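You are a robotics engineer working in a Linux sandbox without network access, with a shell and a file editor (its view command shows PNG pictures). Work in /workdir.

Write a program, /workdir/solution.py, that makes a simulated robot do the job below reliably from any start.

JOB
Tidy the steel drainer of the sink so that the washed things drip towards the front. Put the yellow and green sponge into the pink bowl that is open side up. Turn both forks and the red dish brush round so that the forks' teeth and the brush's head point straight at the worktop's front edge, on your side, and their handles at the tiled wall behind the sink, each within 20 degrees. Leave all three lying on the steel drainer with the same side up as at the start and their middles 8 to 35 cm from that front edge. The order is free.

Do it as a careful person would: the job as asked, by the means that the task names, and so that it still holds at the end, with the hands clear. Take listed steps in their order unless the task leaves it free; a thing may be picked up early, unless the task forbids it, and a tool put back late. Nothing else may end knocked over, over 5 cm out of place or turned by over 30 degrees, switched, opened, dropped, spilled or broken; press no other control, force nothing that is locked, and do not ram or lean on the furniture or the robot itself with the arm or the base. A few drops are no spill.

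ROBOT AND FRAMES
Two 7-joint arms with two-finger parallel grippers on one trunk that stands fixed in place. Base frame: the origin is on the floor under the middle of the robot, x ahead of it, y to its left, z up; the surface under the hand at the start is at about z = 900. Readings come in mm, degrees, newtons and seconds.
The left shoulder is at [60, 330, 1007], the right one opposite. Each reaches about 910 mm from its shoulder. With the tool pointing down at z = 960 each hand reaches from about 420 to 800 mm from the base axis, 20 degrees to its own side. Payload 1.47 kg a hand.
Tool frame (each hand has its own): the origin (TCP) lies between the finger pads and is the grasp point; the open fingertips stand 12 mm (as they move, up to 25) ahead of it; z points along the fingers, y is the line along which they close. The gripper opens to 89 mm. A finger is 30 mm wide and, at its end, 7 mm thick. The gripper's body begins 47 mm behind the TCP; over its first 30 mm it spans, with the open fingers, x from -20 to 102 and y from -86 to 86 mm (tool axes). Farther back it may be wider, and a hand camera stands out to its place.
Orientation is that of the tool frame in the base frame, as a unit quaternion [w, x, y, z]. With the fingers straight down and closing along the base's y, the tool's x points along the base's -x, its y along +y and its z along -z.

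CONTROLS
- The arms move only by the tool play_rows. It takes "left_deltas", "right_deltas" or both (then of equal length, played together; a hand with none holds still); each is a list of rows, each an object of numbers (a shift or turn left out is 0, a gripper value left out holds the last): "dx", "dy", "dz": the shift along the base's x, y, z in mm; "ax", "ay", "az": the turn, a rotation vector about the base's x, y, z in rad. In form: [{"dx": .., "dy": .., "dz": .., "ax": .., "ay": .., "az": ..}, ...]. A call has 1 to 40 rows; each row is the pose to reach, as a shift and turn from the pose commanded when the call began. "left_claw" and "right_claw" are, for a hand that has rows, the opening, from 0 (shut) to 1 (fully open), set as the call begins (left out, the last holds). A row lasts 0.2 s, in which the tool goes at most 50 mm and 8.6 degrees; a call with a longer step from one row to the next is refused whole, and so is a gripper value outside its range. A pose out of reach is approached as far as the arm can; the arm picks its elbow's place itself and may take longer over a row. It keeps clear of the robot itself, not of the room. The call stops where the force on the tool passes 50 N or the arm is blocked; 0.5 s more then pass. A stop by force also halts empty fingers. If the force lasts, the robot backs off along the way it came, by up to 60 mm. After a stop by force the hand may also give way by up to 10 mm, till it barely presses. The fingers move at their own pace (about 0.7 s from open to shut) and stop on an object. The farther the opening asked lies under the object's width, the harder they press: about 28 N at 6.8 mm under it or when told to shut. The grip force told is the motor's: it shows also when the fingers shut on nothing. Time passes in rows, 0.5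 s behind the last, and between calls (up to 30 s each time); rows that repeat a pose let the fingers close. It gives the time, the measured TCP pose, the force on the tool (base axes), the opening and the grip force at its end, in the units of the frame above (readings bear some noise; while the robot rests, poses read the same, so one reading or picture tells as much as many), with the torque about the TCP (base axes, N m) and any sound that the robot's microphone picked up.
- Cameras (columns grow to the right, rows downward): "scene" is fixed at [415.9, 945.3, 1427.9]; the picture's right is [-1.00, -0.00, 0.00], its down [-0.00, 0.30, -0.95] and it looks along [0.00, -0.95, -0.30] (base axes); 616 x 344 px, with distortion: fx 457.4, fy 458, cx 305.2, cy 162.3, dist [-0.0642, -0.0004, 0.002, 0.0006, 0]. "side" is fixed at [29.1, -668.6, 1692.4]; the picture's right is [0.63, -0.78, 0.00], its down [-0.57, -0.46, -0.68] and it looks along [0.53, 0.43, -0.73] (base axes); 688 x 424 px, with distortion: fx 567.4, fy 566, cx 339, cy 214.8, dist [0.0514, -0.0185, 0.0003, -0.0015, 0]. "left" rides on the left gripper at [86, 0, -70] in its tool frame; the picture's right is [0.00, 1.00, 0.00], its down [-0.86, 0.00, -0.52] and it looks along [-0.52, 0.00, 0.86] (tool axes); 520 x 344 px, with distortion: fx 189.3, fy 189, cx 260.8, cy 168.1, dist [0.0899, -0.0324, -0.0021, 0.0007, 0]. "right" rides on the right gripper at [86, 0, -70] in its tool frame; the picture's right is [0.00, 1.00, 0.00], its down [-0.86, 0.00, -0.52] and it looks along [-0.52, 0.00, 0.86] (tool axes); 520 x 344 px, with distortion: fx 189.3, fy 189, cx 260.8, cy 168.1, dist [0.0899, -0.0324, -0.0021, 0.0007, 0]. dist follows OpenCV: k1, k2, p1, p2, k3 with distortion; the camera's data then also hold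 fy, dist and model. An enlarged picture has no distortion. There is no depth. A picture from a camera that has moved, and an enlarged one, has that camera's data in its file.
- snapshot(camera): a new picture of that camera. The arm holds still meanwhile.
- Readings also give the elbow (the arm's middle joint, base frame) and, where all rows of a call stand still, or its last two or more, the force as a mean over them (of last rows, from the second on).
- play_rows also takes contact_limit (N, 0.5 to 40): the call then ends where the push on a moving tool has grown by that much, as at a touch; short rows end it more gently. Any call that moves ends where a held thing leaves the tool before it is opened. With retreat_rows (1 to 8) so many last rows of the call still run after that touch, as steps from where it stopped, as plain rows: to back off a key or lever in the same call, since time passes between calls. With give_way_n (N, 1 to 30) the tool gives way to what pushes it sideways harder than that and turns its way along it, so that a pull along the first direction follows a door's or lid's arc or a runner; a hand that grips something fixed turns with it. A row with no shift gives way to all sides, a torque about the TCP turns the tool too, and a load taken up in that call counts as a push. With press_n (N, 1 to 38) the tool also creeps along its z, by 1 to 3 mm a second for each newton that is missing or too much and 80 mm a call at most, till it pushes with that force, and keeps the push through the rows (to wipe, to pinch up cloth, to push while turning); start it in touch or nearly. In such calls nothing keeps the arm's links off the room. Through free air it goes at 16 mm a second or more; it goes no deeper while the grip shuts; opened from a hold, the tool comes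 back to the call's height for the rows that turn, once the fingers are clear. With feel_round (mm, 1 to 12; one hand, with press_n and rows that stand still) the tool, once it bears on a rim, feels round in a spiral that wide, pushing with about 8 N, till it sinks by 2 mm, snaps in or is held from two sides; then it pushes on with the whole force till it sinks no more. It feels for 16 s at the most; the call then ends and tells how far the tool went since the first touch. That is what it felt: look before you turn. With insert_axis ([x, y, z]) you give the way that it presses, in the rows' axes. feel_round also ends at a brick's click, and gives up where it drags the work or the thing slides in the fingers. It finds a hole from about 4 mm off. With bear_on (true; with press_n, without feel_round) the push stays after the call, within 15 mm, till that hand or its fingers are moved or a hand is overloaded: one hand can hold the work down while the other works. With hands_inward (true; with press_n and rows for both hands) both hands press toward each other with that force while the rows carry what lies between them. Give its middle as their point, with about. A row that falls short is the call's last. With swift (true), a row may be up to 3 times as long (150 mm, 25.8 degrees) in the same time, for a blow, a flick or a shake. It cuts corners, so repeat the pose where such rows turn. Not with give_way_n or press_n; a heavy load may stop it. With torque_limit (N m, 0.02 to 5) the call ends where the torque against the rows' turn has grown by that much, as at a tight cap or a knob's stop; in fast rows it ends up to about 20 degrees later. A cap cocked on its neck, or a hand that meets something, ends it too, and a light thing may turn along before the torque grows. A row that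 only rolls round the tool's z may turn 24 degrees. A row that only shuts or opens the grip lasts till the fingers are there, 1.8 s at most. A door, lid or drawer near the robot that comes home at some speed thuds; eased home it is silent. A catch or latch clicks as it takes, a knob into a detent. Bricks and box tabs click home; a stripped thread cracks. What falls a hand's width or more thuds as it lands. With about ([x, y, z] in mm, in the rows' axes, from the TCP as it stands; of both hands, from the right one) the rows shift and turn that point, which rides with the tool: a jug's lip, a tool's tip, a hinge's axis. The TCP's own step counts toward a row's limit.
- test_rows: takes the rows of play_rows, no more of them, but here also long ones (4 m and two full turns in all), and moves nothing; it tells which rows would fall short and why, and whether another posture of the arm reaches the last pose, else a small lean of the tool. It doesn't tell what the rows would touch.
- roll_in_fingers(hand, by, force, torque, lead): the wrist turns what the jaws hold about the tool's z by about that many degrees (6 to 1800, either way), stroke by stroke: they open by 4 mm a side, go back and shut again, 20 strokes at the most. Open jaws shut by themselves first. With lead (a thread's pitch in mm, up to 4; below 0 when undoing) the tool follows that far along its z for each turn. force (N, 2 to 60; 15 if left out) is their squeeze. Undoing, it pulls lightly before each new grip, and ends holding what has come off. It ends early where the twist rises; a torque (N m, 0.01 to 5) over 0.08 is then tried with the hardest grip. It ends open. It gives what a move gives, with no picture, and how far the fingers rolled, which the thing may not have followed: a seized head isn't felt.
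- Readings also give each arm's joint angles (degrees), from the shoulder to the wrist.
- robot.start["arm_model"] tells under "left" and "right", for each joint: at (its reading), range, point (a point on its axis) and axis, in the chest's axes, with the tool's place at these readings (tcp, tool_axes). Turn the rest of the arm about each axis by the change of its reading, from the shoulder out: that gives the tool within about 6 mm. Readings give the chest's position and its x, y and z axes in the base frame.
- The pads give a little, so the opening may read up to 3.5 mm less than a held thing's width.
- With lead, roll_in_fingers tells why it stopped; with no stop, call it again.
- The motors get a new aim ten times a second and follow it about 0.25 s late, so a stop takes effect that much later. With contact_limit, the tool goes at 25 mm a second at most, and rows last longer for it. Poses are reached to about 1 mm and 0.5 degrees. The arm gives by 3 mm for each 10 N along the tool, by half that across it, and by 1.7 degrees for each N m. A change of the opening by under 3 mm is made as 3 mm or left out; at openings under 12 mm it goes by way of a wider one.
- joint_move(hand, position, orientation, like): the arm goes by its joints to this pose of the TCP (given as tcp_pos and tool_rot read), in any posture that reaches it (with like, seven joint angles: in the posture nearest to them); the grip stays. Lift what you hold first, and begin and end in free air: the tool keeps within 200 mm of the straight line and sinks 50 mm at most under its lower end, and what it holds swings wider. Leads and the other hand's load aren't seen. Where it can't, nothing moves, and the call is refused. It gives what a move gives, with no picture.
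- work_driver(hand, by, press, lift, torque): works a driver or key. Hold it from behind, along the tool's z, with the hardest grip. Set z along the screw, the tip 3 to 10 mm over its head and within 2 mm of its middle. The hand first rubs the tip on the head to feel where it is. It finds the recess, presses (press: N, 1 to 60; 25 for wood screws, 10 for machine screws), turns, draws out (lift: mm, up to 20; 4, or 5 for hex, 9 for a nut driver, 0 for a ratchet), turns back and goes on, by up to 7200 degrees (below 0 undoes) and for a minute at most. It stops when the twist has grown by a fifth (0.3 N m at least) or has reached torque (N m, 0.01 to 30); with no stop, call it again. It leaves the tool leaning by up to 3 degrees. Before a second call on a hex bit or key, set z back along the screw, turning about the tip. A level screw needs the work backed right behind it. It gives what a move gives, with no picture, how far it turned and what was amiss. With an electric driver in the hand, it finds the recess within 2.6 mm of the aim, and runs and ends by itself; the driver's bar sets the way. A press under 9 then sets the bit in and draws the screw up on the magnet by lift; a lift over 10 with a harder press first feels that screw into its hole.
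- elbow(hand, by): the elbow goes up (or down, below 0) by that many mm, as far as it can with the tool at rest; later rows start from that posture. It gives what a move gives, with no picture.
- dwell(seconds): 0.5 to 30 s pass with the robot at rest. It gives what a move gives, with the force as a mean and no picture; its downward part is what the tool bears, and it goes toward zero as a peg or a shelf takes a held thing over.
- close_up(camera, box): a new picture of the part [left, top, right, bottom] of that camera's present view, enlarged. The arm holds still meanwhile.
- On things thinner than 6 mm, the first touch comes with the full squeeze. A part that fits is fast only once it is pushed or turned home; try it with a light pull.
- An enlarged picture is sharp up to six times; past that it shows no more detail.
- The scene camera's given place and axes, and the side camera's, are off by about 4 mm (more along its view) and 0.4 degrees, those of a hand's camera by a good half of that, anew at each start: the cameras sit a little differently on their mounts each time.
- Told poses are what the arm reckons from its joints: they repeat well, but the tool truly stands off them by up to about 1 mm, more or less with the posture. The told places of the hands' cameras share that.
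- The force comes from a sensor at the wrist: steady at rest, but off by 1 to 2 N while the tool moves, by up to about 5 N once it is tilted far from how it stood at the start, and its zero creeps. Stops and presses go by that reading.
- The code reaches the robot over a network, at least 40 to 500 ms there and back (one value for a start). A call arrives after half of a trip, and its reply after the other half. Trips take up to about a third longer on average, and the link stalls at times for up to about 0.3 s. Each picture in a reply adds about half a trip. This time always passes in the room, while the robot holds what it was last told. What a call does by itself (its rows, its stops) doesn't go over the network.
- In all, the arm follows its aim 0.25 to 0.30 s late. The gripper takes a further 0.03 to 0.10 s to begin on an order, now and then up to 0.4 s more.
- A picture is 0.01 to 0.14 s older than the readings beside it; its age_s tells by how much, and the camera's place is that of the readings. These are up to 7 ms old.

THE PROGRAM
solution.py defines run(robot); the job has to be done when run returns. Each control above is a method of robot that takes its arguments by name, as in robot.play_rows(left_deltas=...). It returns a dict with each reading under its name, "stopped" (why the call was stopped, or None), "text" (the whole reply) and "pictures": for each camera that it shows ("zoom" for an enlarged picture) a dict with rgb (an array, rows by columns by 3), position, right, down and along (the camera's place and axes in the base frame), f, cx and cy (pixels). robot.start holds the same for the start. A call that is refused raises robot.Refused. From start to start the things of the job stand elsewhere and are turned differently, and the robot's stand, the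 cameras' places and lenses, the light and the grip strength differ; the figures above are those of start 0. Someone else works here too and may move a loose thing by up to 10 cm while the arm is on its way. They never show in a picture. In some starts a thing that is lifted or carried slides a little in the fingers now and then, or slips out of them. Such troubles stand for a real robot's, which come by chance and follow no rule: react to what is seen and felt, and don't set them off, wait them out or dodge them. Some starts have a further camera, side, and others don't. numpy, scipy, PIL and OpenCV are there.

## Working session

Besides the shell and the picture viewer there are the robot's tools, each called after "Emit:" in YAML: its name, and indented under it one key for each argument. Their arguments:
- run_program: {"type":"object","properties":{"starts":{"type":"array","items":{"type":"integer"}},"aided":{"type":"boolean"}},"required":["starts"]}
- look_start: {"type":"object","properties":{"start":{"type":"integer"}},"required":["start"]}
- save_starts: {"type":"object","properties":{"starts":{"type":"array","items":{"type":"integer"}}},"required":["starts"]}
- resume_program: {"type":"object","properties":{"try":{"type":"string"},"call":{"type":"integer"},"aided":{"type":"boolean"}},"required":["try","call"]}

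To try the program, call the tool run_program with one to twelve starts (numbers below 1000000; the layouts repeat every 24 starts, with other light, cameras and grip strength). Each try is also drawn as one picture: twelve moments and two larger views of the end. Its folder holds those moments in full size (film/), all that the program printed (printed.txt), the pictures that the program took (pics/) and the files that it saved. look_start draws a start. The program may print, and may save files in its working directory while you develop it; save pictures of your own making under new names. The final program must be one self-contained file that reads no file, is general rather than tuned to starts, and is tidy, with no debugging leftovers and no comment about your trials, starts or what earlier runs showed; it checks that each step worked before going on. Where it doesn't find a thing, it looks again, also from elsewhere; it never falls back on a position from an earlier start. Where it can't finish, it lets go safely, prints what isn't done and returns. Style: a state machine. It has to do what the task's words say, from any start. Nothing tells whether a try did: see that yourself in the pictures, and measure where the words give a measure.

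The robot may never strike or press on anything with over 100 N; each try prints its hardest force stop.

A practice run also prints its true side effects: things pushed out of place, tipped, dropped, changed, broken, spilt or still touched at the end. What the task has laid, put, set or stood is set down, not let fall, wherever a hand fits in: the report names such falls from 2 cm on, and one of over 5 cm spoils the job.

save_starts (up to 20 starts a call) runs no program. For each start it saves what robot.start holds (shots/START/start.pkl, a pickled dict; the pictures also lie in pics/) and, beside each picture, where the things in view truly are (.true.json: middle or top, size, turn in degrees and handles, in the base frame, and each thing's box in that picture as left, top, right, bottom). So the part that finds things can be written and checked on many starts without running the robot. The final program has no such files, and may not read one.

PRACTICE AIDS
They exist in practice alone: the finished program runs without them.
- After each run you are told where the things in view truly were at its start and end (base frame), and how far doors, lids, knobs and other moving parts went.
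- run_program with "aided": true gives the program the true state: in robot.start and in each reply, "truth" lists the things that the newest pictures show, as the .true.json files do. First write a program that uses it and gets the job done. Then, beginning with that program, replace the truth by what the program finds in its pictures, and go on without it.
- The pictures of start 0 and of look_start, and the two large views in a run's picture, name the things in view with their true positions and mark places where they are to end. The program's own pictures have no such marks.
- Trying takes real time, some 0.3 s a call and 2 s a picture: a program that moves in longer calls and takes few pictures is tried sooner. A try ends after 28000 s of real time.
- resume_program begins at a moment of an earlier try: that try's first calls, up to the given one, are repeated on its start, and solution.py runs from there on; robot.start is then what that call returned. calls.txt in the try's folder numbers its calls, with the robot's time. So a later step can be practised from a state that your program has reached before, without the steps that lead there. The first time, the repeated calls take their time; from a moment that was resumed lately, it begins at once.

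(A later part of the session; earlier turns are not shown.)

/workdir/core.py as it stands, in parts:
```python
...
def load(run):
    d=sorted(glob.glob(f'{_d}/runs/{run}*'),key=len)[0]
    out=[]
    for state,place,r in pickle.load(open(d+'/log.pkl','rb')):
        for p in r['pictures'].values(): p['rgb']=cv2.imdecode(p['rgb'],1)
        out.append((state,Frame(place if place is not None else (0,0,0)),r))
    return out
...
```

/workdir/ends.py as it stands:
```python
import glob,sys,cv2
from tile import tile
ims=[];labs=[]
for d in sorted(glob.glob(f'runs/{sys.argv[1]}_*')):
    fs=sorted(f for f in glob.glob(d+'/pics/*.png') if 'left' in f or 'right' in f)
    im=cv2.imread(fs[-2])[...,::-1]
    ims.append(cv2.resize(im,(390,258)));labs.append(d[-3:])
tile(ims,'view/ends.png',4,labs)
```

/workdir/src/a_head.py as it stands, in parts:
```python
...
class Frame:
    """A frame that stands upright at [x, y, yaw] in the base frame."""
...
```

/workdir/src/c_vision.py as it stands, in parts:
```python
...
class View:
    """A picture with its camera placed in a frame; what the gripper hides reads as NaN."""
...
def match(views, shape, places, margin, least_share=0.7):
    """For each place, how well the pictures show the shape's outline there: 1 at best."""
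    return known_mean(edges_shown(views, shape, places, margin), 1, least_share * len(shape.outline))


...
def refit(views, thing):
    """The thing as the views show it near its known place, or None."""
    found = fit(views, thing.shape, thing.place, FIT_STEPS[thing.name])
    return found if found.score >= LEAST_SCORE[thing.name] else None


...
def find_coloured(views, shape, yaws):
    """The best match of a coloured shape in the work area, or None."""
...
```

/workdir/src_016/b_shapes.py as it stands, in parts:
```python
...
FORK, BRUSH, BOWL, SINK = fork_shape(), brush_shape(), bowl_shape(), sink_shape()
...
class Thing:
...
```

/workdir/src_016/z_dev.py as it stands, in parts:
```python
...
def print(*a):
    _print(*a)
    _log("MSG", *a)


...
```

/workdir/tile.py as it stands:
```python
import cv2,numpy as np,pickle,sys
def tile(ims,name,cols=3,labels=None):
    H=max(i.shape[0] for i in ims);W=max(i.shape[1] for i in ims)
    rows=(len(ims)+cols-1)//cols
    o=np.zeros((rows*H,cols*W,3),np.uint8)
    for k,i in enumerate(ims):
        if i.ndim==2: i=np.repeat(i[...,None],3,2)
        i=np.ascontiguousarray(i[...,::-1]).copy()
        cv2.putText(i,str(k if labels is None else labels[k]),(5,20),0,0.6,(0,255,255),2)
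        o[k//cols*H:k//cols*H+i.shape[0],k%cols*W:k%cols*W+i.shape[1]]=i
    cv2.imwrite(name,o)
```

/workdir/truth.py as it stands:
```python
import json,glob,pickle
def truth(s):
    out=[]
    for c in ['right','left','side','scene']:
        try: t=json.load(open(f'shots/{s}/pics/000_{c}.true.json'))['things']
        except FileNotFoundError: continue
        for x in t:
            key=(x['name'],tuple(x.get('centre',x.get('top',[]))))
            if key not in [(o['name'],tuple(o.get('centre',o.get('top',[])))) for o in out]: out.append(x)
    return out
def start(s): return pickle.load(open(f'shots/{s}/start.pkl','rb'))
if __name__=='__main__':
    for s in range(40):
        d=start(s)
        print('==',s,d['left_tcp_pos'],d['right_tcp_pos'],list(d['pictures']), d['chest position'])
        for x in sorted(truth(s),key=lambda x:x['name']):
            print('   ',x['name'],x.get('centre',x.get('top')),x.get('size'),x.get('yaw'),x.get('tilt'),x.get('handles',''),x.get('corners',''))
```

View /workdir/view/ends.png

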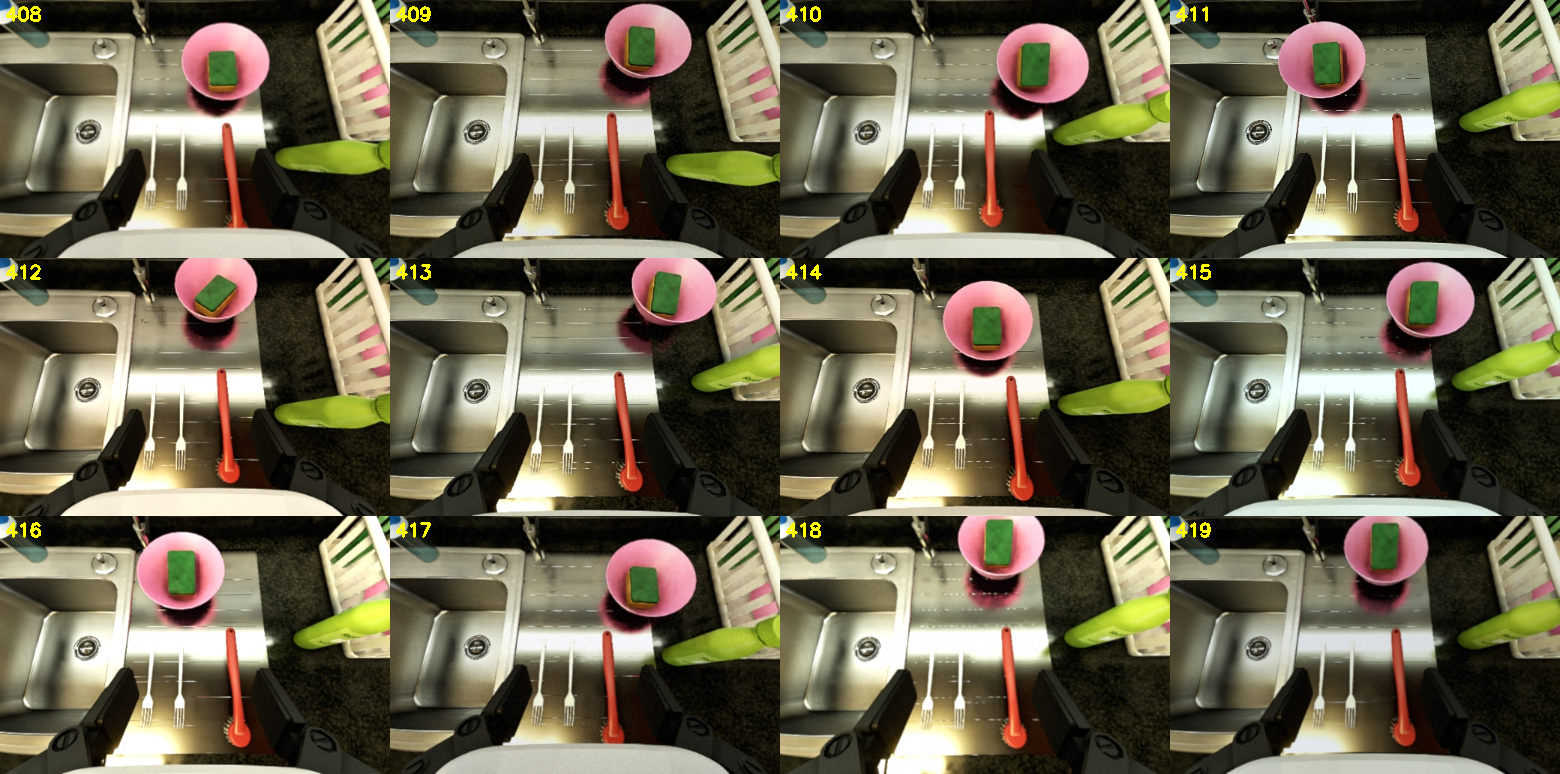

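Emit:
run_program:
  starts: [420,421,422,423,424,425,426,427,428,429,430,431]

```text
start 420: the program ran to its end; ended at 265 s after 167 calls; force stops 0; side effects: none; picture: runs/021_start420/film.png
truly, at the start (base frame, mm): sponge middle [370.0, -268.0, 918.0]; mixing bowl middle [661.0, -504.0, 940.0], turned 130.0 degrees; fork middle [410.0, -185.0, 906.0], turned -90.0 degrees; steel drainer top [450.0, -320.0, 902.0], turned -90.0 degrees; fork middle [400.0, -350.0, 906.0], turned -90.0 degrees; dish brush middle [338.0, -498.0, 921.0], turned 48.0 degrees; dish soap bottle middle [489.0, -540.0, 1000.0], turned -90.0 degrees
truly, at the end (base frame, mm): sponge middle [659.0, -500.0, 940.0]; mixing bowl middle [661.0, -504.0, 940.0], turned 130.0 degrees; fork middle [445.0, -214.0, 906.0], turned 90.0 degrees; steel drainer top [450.0, -320.0, 902.0], turned -90.0 degrees; fork middle [445.0, -281.0, 906.0], turned 88.0 degrees; dish brush middle [445.0, -385.0, 922.0], turned 179.0 degrees; kitchen sink tap spout middle [682.0, 342.0, 1174.0], turned to 0.0 degrees (shut 0.0, open 60.0); plug middle [754.0, -70.0, 918.0], turned -90.0 degrees; filter tap lever middle [799.0, -206.0, 985.0], turned to -0.0 degrees (shut 0.0, open 60.0); water bottle middle [776.0, 110.0, 1045.0], turned -90.0 degrees; dish soap bottle middle [489.0, -540.0, 1000.0], turned -90.0 degrees
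truly, parts that move: kitchen sink tap spout turns from 0 (shut) to 60 (open) degrees: 0 at the start, 0 to 0 on the way, 0 at the end; filter tap lever turns from 0 (shut) to 60 (open) degrees: -0 at the start, -0 to -0 on the way, -0 at the end; worktop lamp switch turns from -7 (shut) to 7 (open) degrees: 7 at the start, 7 to 7 on the way, 7 at the end
SET_DOWN: the brush met something on its way down
The drainer is tidy.

start 421: the program ran to its end; ended at 241 s after 136 calls; force stops 0; side effects: none; picture: runs/021_start421/film.png
truly, at the start (base frame, mm): sponge middle [380.0, -267.0, 917.0]; mixing bowl middle [779.0, -437.0, 941.0], turned -7.0 degrees; fork middle [472.0, -185.0, 906.0], turned -90.0 degrees; steel drainer top [550.0, -320.0, 902.0], turned -90.0 degrees; fork middle [462.0, -350.0, 906.0], turned -90.0 degrees; dish brush middle [441.0, -430.0, 921.0], turned 0.0 degrees; dish soap bottle middle [551.0, -540.0, 1000.0], turned -90.0 degrees
truly, at the end (base frame, mm): sponge middle [794.0, -435.0, 939.0]; mixing bowl middle [779.0, -437.0, 941.0], turned -7.0 degrees; fork middle [541.0, -213.0, 906.0], turned 90.0 degrees; steel drainer top [550.0, -320.0, 902.0], turned -90.0 degrees; fork middle [539.0, -284.0, 906.0], turned 89.0 degrees; dish brush middle [525.0, -384.0, 922.0], turned 180.0 degrees; plug middle [854.0, -70.0, 918.0], turned -90.0 degrees; filter tap lever middle [899.0, -206.0, 985.0], turned to -0.0 degrees (shut 0.0, open 60.0); water bottle middle [876.0, 110.0, 1045.0], turned -90.0 degrees; dish soap bottle middle [551.0, -540.0, 1000.0], turned -90.0 degrees
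truly, parts that move: filter tap lever turns from 0 (shut) to 60 (open) degrees: -0 at the start, -0 to -0 on the way, -0 at the end; worktop lamp switch turns from -7 (shut) to 7 (open) degrees: 7 at the start, 7 to 7 on the way, 7 at the end; pan cupboard door turns from 0 (shut) to 100 (open) degrees: 0 at the start, 0 to 0 on the way, 0 at the end
GRASP: the fingers met something on their way to the brush
The drainer is tidy.

start 422: the program ran to its end; ended at 201 s after 125 calls; force stops 0; side effects: none; picture: runs/021_start422/film.png
truly, at the start (base frame, mm): sponge middle [378.0, -262.0, 918.0]; mixing bowl middle [659.0, -387.0, 941.0], turned -94.0 degrees; fork middle [425.0, -185.0, 906.0], turned -90.0 degrees; steel drainer top [450.0, -320.0, 902.0], turned -90.0 degrees; fork middle [443.0, -367.0, 906.0], turned -90.0 degrees; dish brush middle [394.0, -430.0, 921.0], turned 0.0 degrees; dish soap bottle middle [504.0, -540.0, 1000.0], turned -90.0 degrees; napkin box middle [580.0, -475.0, 1556.0], turned -90.0 degrees
truly, at the end (base frame, mm): sponge middle [659.0, -387.0, 940.0]; mixing bowl middle [659.0, -387.0, 941.0], turned -94.0 degrees; fork middle [441.0, -214.0, 906.0], turned 90.0 degrees; steel drainer top [450.0, -320.0, 902.0], turned -90.0 degrees; fork middle [441.0, -285.0, 906.0], turned 90.0 degrees; dish brush middle [430.0, -436.0, 922.0], turned 179.0 degrees; kitchen sink tap spout middle [682.0, 342.0, 1174.0], turned to 0.0 degrees (shut 0.0, open 60.0); plug middle [754.0, -70.0, 918.0], turned -90.0 degrees; filter tap lever middle [799.0, -206.0, 985.0], turned to -0.0 degrees (shut 0.0, open 60.0); water bottle middle [776.0, 110.0, 1045.0], turned -90.0 degrees; dish soap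 bottle middle [504.0, -540.0, 1000.0], turned -90.0 degrees
truly, parts that move: kitchen sink tap spout turns from 0 (shut) to 60 (open) degrees: 0 at the start, 0 to 0 on the way, 0 at the end; filter tap lever turns from 0 (shut) to 60 (open) degrees: -0 at the start, -0 to -0 on the way, -0 at the end; worktop lamp switch turns from -7 (shut) to 7 (open) degrees: 7 at the start, 7 to 7 on the way, 7 at the end
The drainer is tidy.

start 423: the program ran to its end; ended at 221 s after 123 calls; force stops 0; side effects: none; picture: runs/021_start423/film.png
truly, at the start (base frame, mm): sponge middle [425.0, -214.0, 918.0]; mixing bowl middle [845.0, -305.0, 941.0], turned 41.0 degrees; fork middle [479.0, -135.0, 906.0], turned -90.0 degrees; steel drainer top [550.0, -270.0, 902.0], turned -90.0 degrees; fork middle [469.0, -300.0, 906.0], turned -90.0 degrees; dish brush middle [448.0, -380.0, 921.0], turned 0.0 degrees; dish soap bottle middle [558.0, -490.0, 1000.0], turned -90.0 degrees
truly, at the end (base frame, mm): sponge middle [871.0, -305.0, 945.0]; mixing bowl middle [845.0, -305.0, 941.0], turned 41.0 degrees; fork middle [542.0, -165.0, 906.0], turned 90.0 degrees; steel drainer top [550.0, -270.0, 902.0], turned -90.0 degrees; fork middle [543.0, -235.0, 906.0], turned 90.0 degrees; dish brush middle [540.0, -336.0, 922.0], turned 180.0 degrees; plug middle [854.0, -20.0, 918.0], turned -90.0 degrees; filter tap lever middle [899.0, -156.0, 985.0], turned to -0.0 degrees (shut 0.0, open 60.0); water bottle middle [876.0, 160.0, 1045.0], turned -90.0 degrees; dish soap bottle middle [558.0, -490.0, 1000.0], turned -90.0 degrees
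truly, parts that move: filter tap lever turns from 0 (shut) to 60 (open) degrees: -0 at the start, -0 to -0 on the way, -0 at the end; worktop lamp switch turns from -7 (shut) to 7 (open) degrees: 7 at the start, 7 to 7 on the way, 7 at the end; pan cupboard door turns from 0 (shut) to 100 (open) degrees: 0 at the start, 0 to 0 on the way, 0 at the end
The drainer is tidy.

start 424: the program ran to its end; ended at 184 s after 121 calls; force stops 0; side effects: none; picture: runs/021_start424/film.png
truly, at the start (base frame, mm): sponge middle [569.0, -225.0, 918.0]; mixing bowl middle [788.0, -308.0, 941.0], turned -30.0 degrees; fork middle [446.0, -135.0, 906.0], turned -90.0 degrees; steel drainer top [500.0, -270.0, 902.0], turned -90.0 degrees; fork middle [469.0, -311.0, 906.0], turned -89.0 degrees; dish brush middle [415.0, -380.0, 921.0], turned 0.0 degrees; dish soap bottle middle [525.0, -490.0, 1000.0], turned -90.0 degrees
truly, at the end (base frame, mm): sponge middle [798.0, -308.0, 938.0]; mixing bowl middle [788.0, -308.0, 941.0], turned -30.0 degrees; fork middle [487.0, -162.0, 906.0], turned 90.0 degrees; steel drainer top [500.0, -270.0, 902.0], turned -90.0 degrees; fork middle [485.0, -233.0, 906.0], turned 90.0 degrees; dish brush middle [482.0, -313.0, 922.0], turned 179.0 degrees; plug middle [804.0, -20.0, 918.0], turned -90.0 degrees; filter tap lever middle [849.0, -156.0, 985.0], turned to -0.0 degrees (shut 0.0, open 60.0); kitchen sink tap spout middle [732.0, 392.0, 1174.0], turned to 0.0 degrees (shut 0.0, open 60.0); water bottle middle [826.0, 160.0, 1045.0], turned -90.0 degrees; dish soap bottle middle [525.0, -490.0, 1000.0], turned -90.0 degrees
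truly, parts that move: kitchen sink tap spout turns from 0 (shut) to 60 (open) degrees: 0 at the start, 0 to 0 on the way, 0 at the end; filter tap lever turns from 0 (shut) to 60 (open) degrees: -0 at the start, -0 to -0 on the way, -0 at the end; worktop lamp switch turns from -7 (shut) to 7 (open) degrees: 7 at the start, 7 to 7 on the way, 7 at the end
The drainer is tidy.

start 425: the program ran to its end; ended at 200 s after 135 calls; force stops 0; side effects: none; picture: runs/021_start425/film.png
truly, at the start (base frame, mm): sponge middle [549.0, -293.0, 918.0]; mixing bowl middle [789.0, -438.0, 941.0], turned 3.0 degrees; fork middle [483.0, -146.0, 907.0], turned 56.0 degrees; steel drainer top [500.0, -270.0, 902.0], turned -90.0 degrees; fork middle [501.0, -366.0, 906.0], turned -90.0 degrees; dish brush middle [480.0, -448.0, 920.0], turned 0.0 degrees; dish soap bottle middle [590.0, -556.0, 1000.0], turned -90.0 degrees
truly, at the end (base frame, mm): sponge middle [805.0, -436.0, 939.0]; mixing bowl middle [789.0, -438.0, 941.0], turned 3.0 degrees; fork middle [495.0, -159.0, 906.0], turned 89.0 degrees; steel drainer top [500.0, -270.0, 902.0], turned -90.0 degrees; fork middle [489.0, -227.0, 906.0], turned 89.0 degrees; dish brush middle [494.0, -332.0, 922.0], turned 180.0 degrees; plug middle [804.0, -20.0, 918.0], turned -90.0 degrees; filter tap lever middle [849.0, -156.0, 985.0], turned to -0.0 degrees (shut 0.0, open 60.0); kitchen sink tap spout middle [732.0, 392.0, 1174.0], turned to 0.0 degrees (shut 0.0, open 60.0); water bottle middle [826.0, 160.0, 1045.0], turned -90.0 degrees
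truly, parts that move: kitchen sink tap spout turns from 0 (shut) to 60 (open) degrees: 0 at the start, 0 to 0 on the way, 0 at the end; filter tap lever turns from 0 (shut) to 60 (open) degrees: -0 at the start, -0 to -0 on the way, -0 at the end; worktop lamp switch turns from -7 (shut) to 7 (open) degrees: 7 at the start, 7 to 7 on the way, 7 at the end
GRASP: the brush has been moved
The drainer is tidy.

start 426: the program ran to its end; ended at 208 s after 128 calls; force stops 0; side effects: none; picture: runs/021_start426/film.png
truly, at the start (base frame, mm): sponge middle [402.0, -287.0, 918.0]; mixing bowl middle [749.0, -378.0, 941.0], turned 99.0 degrees; fork middle [522.0, -185.0, 906.0], turned -90.0 degrees; steel drainer top [550.0, -320.0, 902.0], turned -90.0 degrees; fork middle [512.0, -350.0, 906.0], turned -90.0 degrees; dish brush middle [491.0, -430.0, 921.0], turned 0.0 degrees; dish soap bottle middle [601.0, -540.0, 1000.0], turned -90.0 degrees
truly, at the end (base frame, mm): sponge middle [758.0, -376.0, 939.0]; mixing bowl middle [749.0, -378.0, 941.0], turned 99.0 degrees; fork middle [535.0, -211.0, 906.0], turned 90.0 degrees; steel drainer top [550.0, -320.0, 902.0], turned -90.0 degrees; fork middle [533.0, -281.0, 906.0], turned 90.0 degrees; dish brush middle [506.0, -431.0, 922.0], turned 179.0 degrees; plug middle [854.0, -70.0, 918.0], turned -90.0 degrees; filter tap lever middle [899.0, -206.0, 985.0], turned to -0.0 degrees (shut 0.0, open 60.0); water bottle middle [876.0, 110.0, 1045.0], turned -90.0 degrees; dish soap bottle middle [601.0, -540.0, 1000.0], turned -90.0 degrees
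truly, parts that move: filter tap lever turns from 0 (shut) to 60 (open) degrees: -0 at the start, -0 to -0 on the way, -0 at the end; pan cupboard door turns from 0 (shut) to 100 (open) degrees: 0 at the start, 0 to 0 on the way, 0 at the end; worktop lamp switch turns from -7 (shut) to 7 (open) degrees: 7 at the start, 7 to 7 on the way, 7 at the end
The drainer is tidy.

start 427: the program ran to its end; ended at 185 s after 118 calls; force stops 0; side effects: none; picture: runs/021_start427/film.png
truly, at the start (base frame, mm): sponge middle [516.0, -335.0, 918.0]; mixing bowl middle [804.0, -362.0, 941.0], turned 36.0 degrees; fork middle [473.0, -195.0, 906.0], turned -82.0 degrees; steel drainer top [500.0, -320.0, 902.0], turned -90.0 degrees; fork middle [501.0, -402.0, 906.0], turned -90.0 degrees; dish brush middle [480.0, -482.0, 922.0], turned 0.0 degrees; dish soap bottle middle [590.0, -592.0, 1000.0], turned -90.0 degrees
truly, at the end (base frame, mm): sponge middle [818.0, -361.0, 939.0]; mixing bowl middle [804.0, -362.0, 941.0], turned 36.0 degrees; fork middle [497.0, -214.0, 906.0], turned 90.0 degrees; steel drainer top [500.0, -320.0, 902.0], turned -90.0 degrees; fork middle [496.0, -284.0, 906.0], turned 90.0 degrees; dish brush middle [495.0, -395.0, 922.0], turned 180.0 degrees; plug middle [804.0, -70.0, 918.0], turned -90.0 degrees; filter tap lever middle [849.0, -206.0, 985.0], turned to -0.0 degrees (shut 0.0, open 60.0); kitchen sink tap spout middle [732.0, 342.0, 1174.0], turned to 0.0 degrees (shut 0.0, open 60.0); water bottle middle [826.0, 110.0, 1045.0], turned -90.0 degrees
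truly, parts that move: kitchen sink tap spout turns from 0 (shut) to 60 (open) degrees: 0 at the start, 0 to 0 on the way, 0 at the end; filter tap lever turns from 0 (shut) to 60 (open) degrees: -0 at the start, -0 to -0 on the way, -0 at the end; worktop lamp switch turns from -7 (shut) to 7 (open) degrees: 7 at the start, 7 to 7 on the way, 7 at the end
The drainer is tidy.

start 428: the program ran to its end; ended at 210 s after 119 calls; force stops 0; side effects: none; picture: runs/021_start428/film.png
truly, at the start (base frame, mm): sponge middle [403.0, -270.0, 918.0]; mixing bowl middle [835.0, -393.0, 941.0], turned -33.0 degrees; fork middle [494.0, -185.0, 906.0], turned -90.0 degrees; steel drainer top [550.0, -320.0, 902.0], turned -90.0 degrees; fork middle [558.0, -337.0, 906.0], turned -86.0 degrees; dish brush middle [561.0, -433.0, 922.0], turned -11.0 degrees; dish soap bottle middle [573.0, -540.0, 1000.0], turned -90.0 degrees
truly, at the end (base frame, mm): sponge middle [861.0, -392.0, 945.0]; mixing bowl middle [835.0, -393.0, 941.0], turned -33.0 degrees; fork middle [546.0, -214.0, 906.0], turned 90.0 degrees; steel drainer top [550.0, -320.0, 902.0], turned -90.0 degrees; fork middle [543.0, -283.0, 906.0], turned 90.0 degrees; dish brush middle [545.0, -383.0, 922.0], turned 180.0 degrees; plug middle [854.0, -70.0, 918.0], turned -90.0 degrees; filter tap lever middle [899.0, -206.0, 985.0], turned to -0.0 degrees (shut 0.0, open 60.0); water bottle middle [876.0, 110.0, 1045.0], turned -90.0 degrees; dish soap bottle middle [573.0, -540.0, 1000.0], turned -90.0 degrees
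truly, parts that move: filter tap lever turns from 0 (shut) to 60 (open) degrees: -0 at the start, -0 to -0 on the way, -0 at the end; worktop lamp switch turns from -7 (shut) to 7 (open) degrees: 7 at the start, 7 to 7 on the way, 7 at the end
The drainer is tidy.

start 429: the program ran to its end; ended at 187 s after 119 calls; force stops 0; side effects: none; picture: runs/021_start429/film.png
truly, at the start (base frame, mm): sponge middle [674.0, 290.0, 918.0]; mixing bowl middle [853.0, 389.0, 941.0], turned 108.0 degrees; fork middle [562.0, 301.0, 906.0], turned -45.0 degrees; steel drainer top [686.0, 234.0, 902.0], turned -45.0 degrees; fork middle [672.0, 177.0, 906.0], turned -45.0 degrees; dish brush middle [713.0, 105.0, 921.0], turned 45.0 degrees
truly, at the end (base frame, mm): sponge middle [873.0, 401.0, 944.0]; mixing bowl middle [853.0, 389.0, 941.0], turned 108.0 degrees; fork middle [602.0, 300.0, 906.0], turned 135.0 degrees; steel drainer top [686.0, 234.0, 902.0], turned -45.0 degrees; fork middle [651.0, 250.0, 906.0], turned 135.0 degrees; dish brush middle [704.0, 177.0, 922.0], turned -136.0 degrees; plug middle [724.0, 625.0, 918.0], turned -45.0 degrees; filter tap lever middle [852.0, 561.0, 985.0], turned to -0.0 degrees (shut 0.0, open 60.0); water bottle middle [612.0, 768.0, 1045.0], turned -45.0 degrees; dish soap bottle middle [869.0, 106.0, 1000.0], turned -45.0 degrees
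truly, parts that move: filter tap lever turns from 0 (shut) to 60 (open) degrees: -0 at the start, -0 to -0 on the way, -0 at the end; worktop lamp switch turns from -7 (shut) to 7 (open) degrees: 7 at the start, 7 to 7 on the way, 7 at the end
The drainer is tidy.

start 430: the program ran to its end; ended at 228 s after 146 calls; force stops 0; side effects: none; picture: runs/021_start430/film.png
truly, at the start (base frame, mm): sponge middle [451.0, -205.0, 918.0]; mixing bowl middle [761.0, -439.0, 941.0], turned -4.0 degrees; fork middle [489.0, -135.0, 906.0], turned -90.0 degrees; steel drainer top [500.0, -270.0, 902.0], turned -90.0 degrees; fork middle [479.0, -300.0, 906.0], turned -90.0 degrees; dish brush middle [458.0, -380.0, 922.0], turned 0.0 degrees; dish soap bottle middle [568.0, -490.0, 1000.0], turned -90.0 degrees
truly, at the end (base frame, mm): sponge middle [778.0, -436.0, 940.0]; mixing bowl middle [761.0, -439.0, 941.0], turned -4.0 degrees; fork middle [494.0, -160.0, 906.0], turned 90.0 degrees; steel drainer top [500.0, -270.0, 902.0], turned -90.0 degrees; fork middle [495.0, -230.0, 906.0], turned 90.0 degrees; dish brush middle [494.0, -349.0, 922.0], turned 179.0 degrees; plug middle [804.0, -20.0, 918.0], turned -90.0 degrees; filter tap lever middle [849.0, -156.0, 985.0], turned to -0.0 degrees (shut 0.0, open 60.0); kitchen sink tap spout middle [732.0, 392.0, 1174.0], turned to 0.0 degrees (shut 0.0, open 60.0); water bottle middle [826.0, 160.0, 1045.0], turned -90.0 degrees; dish soap bottle middle [568.0, -490.0, 1000.0], turned -90.0 degrees
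truly, parts that move: kitchen sink tap spout turns from 0 (shut) to 60 (open) degrees: 0 at the start, 0 to 0 on the way, 0 at the end; filter tap lever turns from 0 (shut) to 60 (open) degrees: -0 at the start, -0 to -0 on the way, -0 at the end; worktop lamp switch turns from -7 (shut) to 7 (open) degrees: 7 at the start, 7 to 7 on the way, 7 at the end
CARRY: stopped in row 1 (right hand): the held thing left the tool; the commanded pose is now the measured one
The drainer is tidy.

start 431: the program ran to its end; ended at 196 s after 125 calls; force stops 0; side effects: none; picture: runs/021_start431/film.png
truly, at the start (base frame, mm): sponge middle [687.0, -216.0, 918.0]; mixing bowl middle [837.0, -435.0, 941.0], turned -20.0 degrees; fork middle [538.0, -135.0, 906.0], turned -90.0 degrees; steel drainer top [550.0, -270.0, 902.0], turned -90.0 degrees; fork middle [528.0, -300.0, 906.0], turned -90.0 degrees; dish brush middle [507.0, -380.0, 922.0], turned 0.0 degrees; dish soap bottle middle [617.0, -490.0, 1000.0], turned -90.0 degrees
truly, at the end (base frame, mm): sponge middle [860.0, -437.0, 943.0]; mixing bowl middle [837.0, -435.0, 941.0], turned -20.0 degrees; fork middle [543.0, -161.0, 906.0], turned 90.0 degrees; steel drainer top [550.0, -270.0, 902.0], turned -90.0 degrees; fork middle [542.0, -232.0, 906.0], turned 90.0 degrees; dish brush middle [543.0, -351.0, 922.0], turned 179.0 degrees; plug middle [854.0, -20.0, 918.0], turned -90.0 degrees; filter tap lever middle [899.0, -156.0, 985.0], turned to -0.0 degrees (shut 0.0, open 60.0); water bottle middle [876.0, 160.0, 1045.0], turned -90.0 degrees; dish soap bottle middle [617.0, -490.0, 1000.0], turned -90.0 degrees
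truly, parts that move: filter tap lever turns from 0 (shut) to 60 (open) degrees: -0 at the start, -0 to -0 on the way, -0 at the end; worktop lamp switch turns from -7 (shut) to 7 (open) degrees: 7 at the start, 7 to 7 on the way, 7 at the end
The drainer is tidy.
```

```bash
cd /workdir && python3 ends.py 021; tail -n 85 runs/021_start420/calls.txt | awk '{printf "%s:%s:%s ",$1,$2,substr($4,1,4)}'; echo; python3 - <<'E'
import glob,cv2
from tile import tile
ims=[];labs=[]
for s,sel in ((420,slice(-12,-4)),(430,slice(-12,-4))):
    fs=sorted(glob.glob(f'runs/021_start{s}/pics/*right.png'))[sel]
    for f in fs[::1]:
        ims.append(cv2.resize(cv2.imread(f)[...,::-1],(330,218)));labs.append(f'{s} '+f[-13:-10])
tile(ims,'view/sheet.png',4,labs)
E
```

```text
83:125.5:play 84:129.2:play 85:132.9:play 86:135.1:play 87:136.4:play 88:137.7:play 89:138.9:play 90:142.0:play 91:144.9:play 92:145.9:elbo 93:147.6:play 94:147.7:snap 95:149.6:play 96:149.7:snap 97:151.5:play 98:152.7:elbo 99:152.8:snap 100:154.8:play 101:155.8:elbo 102:155.9:snap 103:159.4:play 104:162.5:play 105:163.7:elbo 106:163.8:snap 107:165.8:play 108:168.5:play 109:168.7:snap 110:170.2:play 111:171.3:play 112:174.2:play 113:177.6:play 114:180.9:play 115:182.9:play 116:184.2:play 117:185.1:play 118:186.9:play 119:190.4:play 120:193.7:play 121:196.6:play 122:197.8:play 123:199.3:play 124:200.3:play 125:201.4:play 126:203.5:play 127:204.6:elbo 128:206.1:play 129:206.2:snap 130:208.1:play 131:209.1:elbo 132:209.2:snap 133:211.0:play 134:211.1:snap 135:213.1:play 136:214.3:elbo 137:214.4:snap 138:218.0:play 139:221.1:play 140:222.5:elbo 141:222.6:snap 142:224.7:play 143:227.5:play 144:227.7:snap 145:229.2:play 146:230.3:play 147:233.4:play 148:236.8:play 149:240.1:play 150:242.0:play 151:244.2:play 152:245.7:play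 153:246.9:play 154:248.0:play 155:251.1:play 156:254.0:play 157:254.9:elbo 158:256.4:play 159:256.5:snap 160:258.3:play 161:259.3:elbo 162:259.4:snap 163:261.4:play 164:261.5:snap 165:263.5:play 166:264.6:elbo 167:264.8:snap 
```

View /workdir/runs/021_start420/film.png

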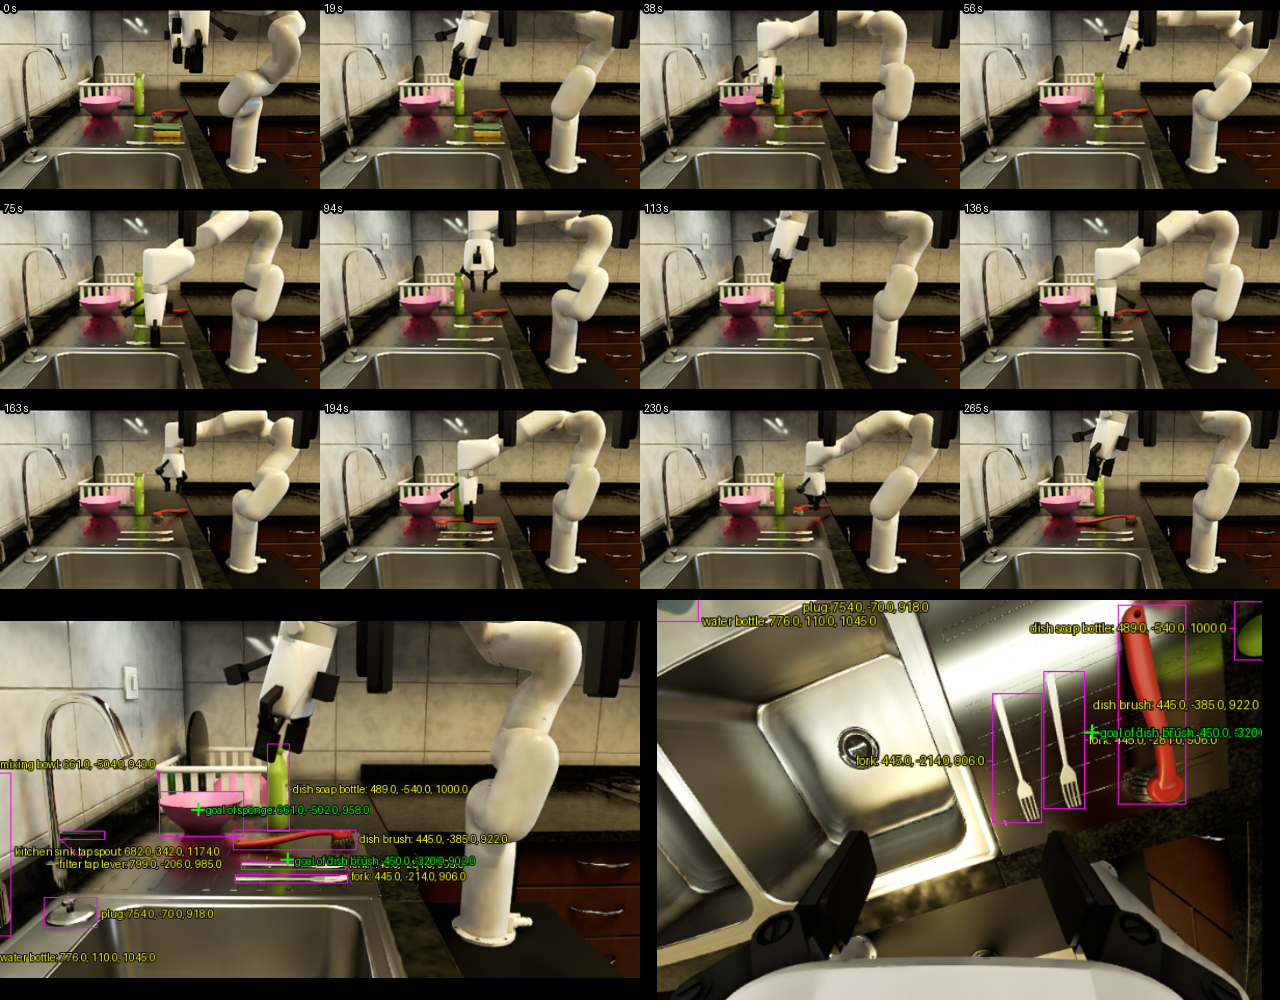

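View /workdir/view/sheet.png

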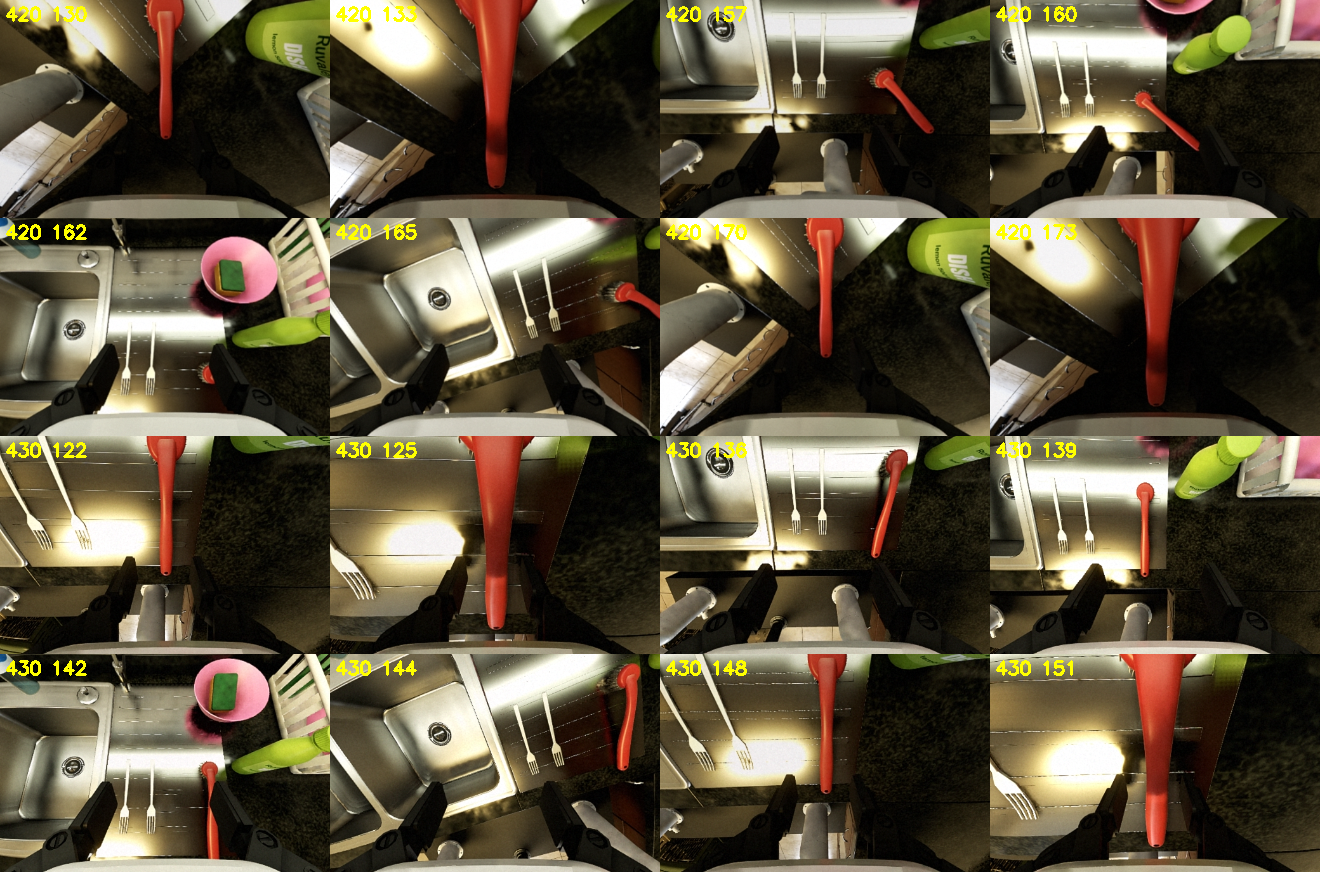

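View /workdir/view/ends.png

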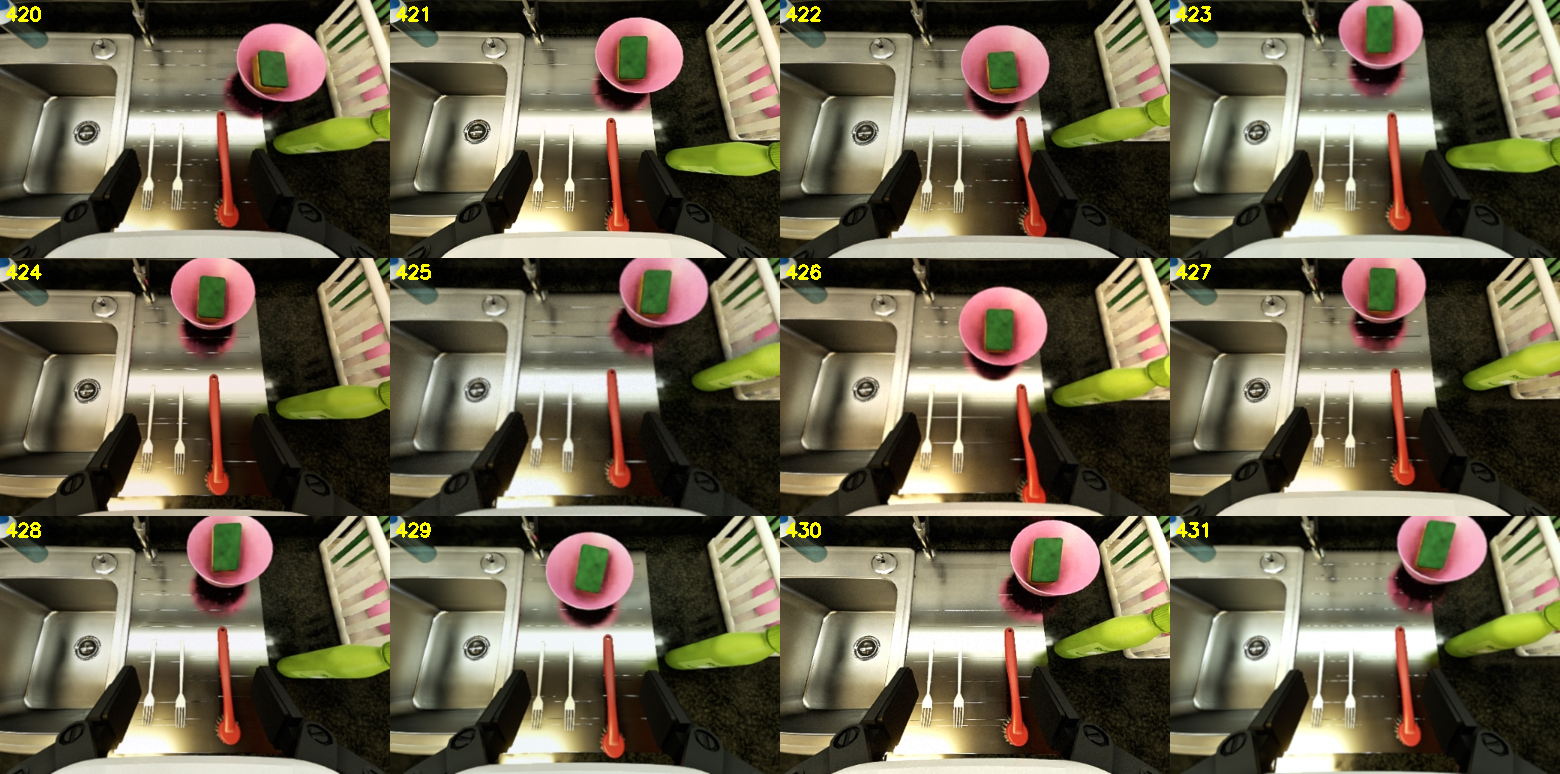

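```bash
cd /workdir && python3 - <<'E'
from core import *
import json
def views(run,names,F):
    out=[]
    for f in names:
        p=json.load(open(f[:-4]+'.json'));p['rgb']=cv2.imread(f)[...,::-1].copy()
        for k in ('position','right','down','along'): p[k]=np.array(p[k],float)
        out.append(View(p,F))
    return out
fs=sorted(glob.glob('runs/021_start420/pics/*right.png'));F=Frame([235,-320,0])
print([f[-13:-10] for f in fs[-17:]])
for lab,sel in (('before',fs[-16:-12]),('after 1st',fs[-10:-6]),('end',fs[-4:])):
    v=views(0,sel,F)
    print(lab,[refit(v,Thing(FORK,np.array([205.,y,180]),1)).place for y in (105,36)])
fs=sorted(glob.glob('runs/021_start421/pics/*right.png'));F=Frame([335,-320,0])
print([f[-13:-10] for f in fs[-17:]])
for lab,sel in (('before',fs[-15:-11]),('hover',fs[-11:-10]),('after',fs[-10:-6])):
    b=find_coloured(views(0,sel,F),BRUSH,range(0,360,10));print(421,lab,b.place,round(b.score,2))
fs=sorted(glob.glob('runs/021_start425/pics/*right.png'));F=Frame([285,-270,0])
for lab,sel in (('before',fs[-16:-12]),('after',fs[-10:-6])):
    b=find_coloured(views(0,sel,F),BRUSH,range(0,360,10));print(425,lab,b.place,round(b.score,2))
im=[cv2.imread(f) for f in sorted(glob.glob('runs/021_start420/film/*'))]
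print([os.path.basename(f) for f in sorted(glob.glob('runs/021_start420/film/*'))],im[9].shape)
E
```

```text
['099', '116', '118', '122', '125', '130', '133', '157', '160', '162', '165', '170', '173', '190', '194', '196', '199']
before [array([ 211.3,  108.6, -179.7]), array([ 210. ,   39.2, -180. ])]
after 1st [array([ 211.8,  108.5, -179.7]), array([211.5,  41.7, 177.9])]
end [array([ 211.3,  108.3, -179.6]), array([211.4,  41.6, 178. ])]
['087', '091', '108', '110', '114', '116', '120', '129', '131', '134', '137', '140', '144', '160', '162', '164', '166']
421 before [ 106.8 -106.2   -0.6] 0.86
421 hover [ 108.  -108.8   -0.2] 0.95
421 after [156.5 -67.9   2.5] 0.9
425 before [ 194.1 -174.1   -1.1] 0.88
425 after [ 270.5 -215.7   -5.9] 0.84
['00_0s.png', '01_19s.png', '02_38s.png', '03_56s.png', '04_75s.png', '05_94s.png', '06_113s.png', '07_136s.png', '08_163s.png', '09_194s.png', '10_230s.png', '11_265s.png'] (400, 640, 3)
```

```bash
cd /workdir && python3 - <<'E'
import glob,re
import numpy as np
R={}
for f in sorted(glob.glob('runs/01[3-9]*/log.txt')):
    name=None;held=False
    for l in open(f):
        if l.startswith('APPROACH'):
            name=l.split()[1];dz=float(re.findall(r'\[(.*?)\]',l)[2].split()[2])
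        m=re.match(r'\s+\d+ t\d+ \w \[(.*?)\] o([\d.]+) g([\d.]+)',l)
        if m and name and float(m.group(3))>3 and 'touch' in l:
            R.setdefault(name,[]).append((round(float(m.group(1).split()[2])-dz,1),f.split('/')[1]));name=None
for n in ('fork','brush'):
    a=sorted(R[n],reverse=True);print(n,len(a),a[:8],'median',a[len(a)//2][0])
E
```

```text
fork 107 [(2.0, '017_start23'), (1.1, '019_start330'), (1.1, '014_start110'), (1.1, '014_start110'), (1.0, '019_start326'), (1.0, '013_start116'), (1.0, '013_start107'), (0.9, '019_start326')] median 0.5
brush 54 [(3.8, '018_start316'), (3.1, '014_start112'), (2.6, '016_start137'), (2.4, '014_start104'), (2.2, '019_start330'), (2.2, '016_start132'), (2.1, '016_start117'), (2.0, '019_start331')] median 0.8
```

```bash
cd /workdir && cat src/[a-f]_*.py | cmp - solution.py && echo "final build in place"; ls runs/021_start431 | tr '\n' ' '; cmp runs/021_start431/solution.py solution.py 2>&1; grep -cE "open\(|pickle|truth" solution.py; tail -3 solution.py; ls -l --time-style=full-iso solution.py runs/020_start408/calls.txt
```

```text
final build in place
calls.txt film film.png pics printed.txt solution.py 0

def run(robot):
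    Job(robot).run()
-rw-r--r-- 1 agent agent  2464 1970-01-01 00:00:00.000000000 +0000 runs/020_start408/calls.txt
-rw-r--r-- 1 agent agent 52493 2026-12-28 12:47:27.539719668 +0000 solution.py
```

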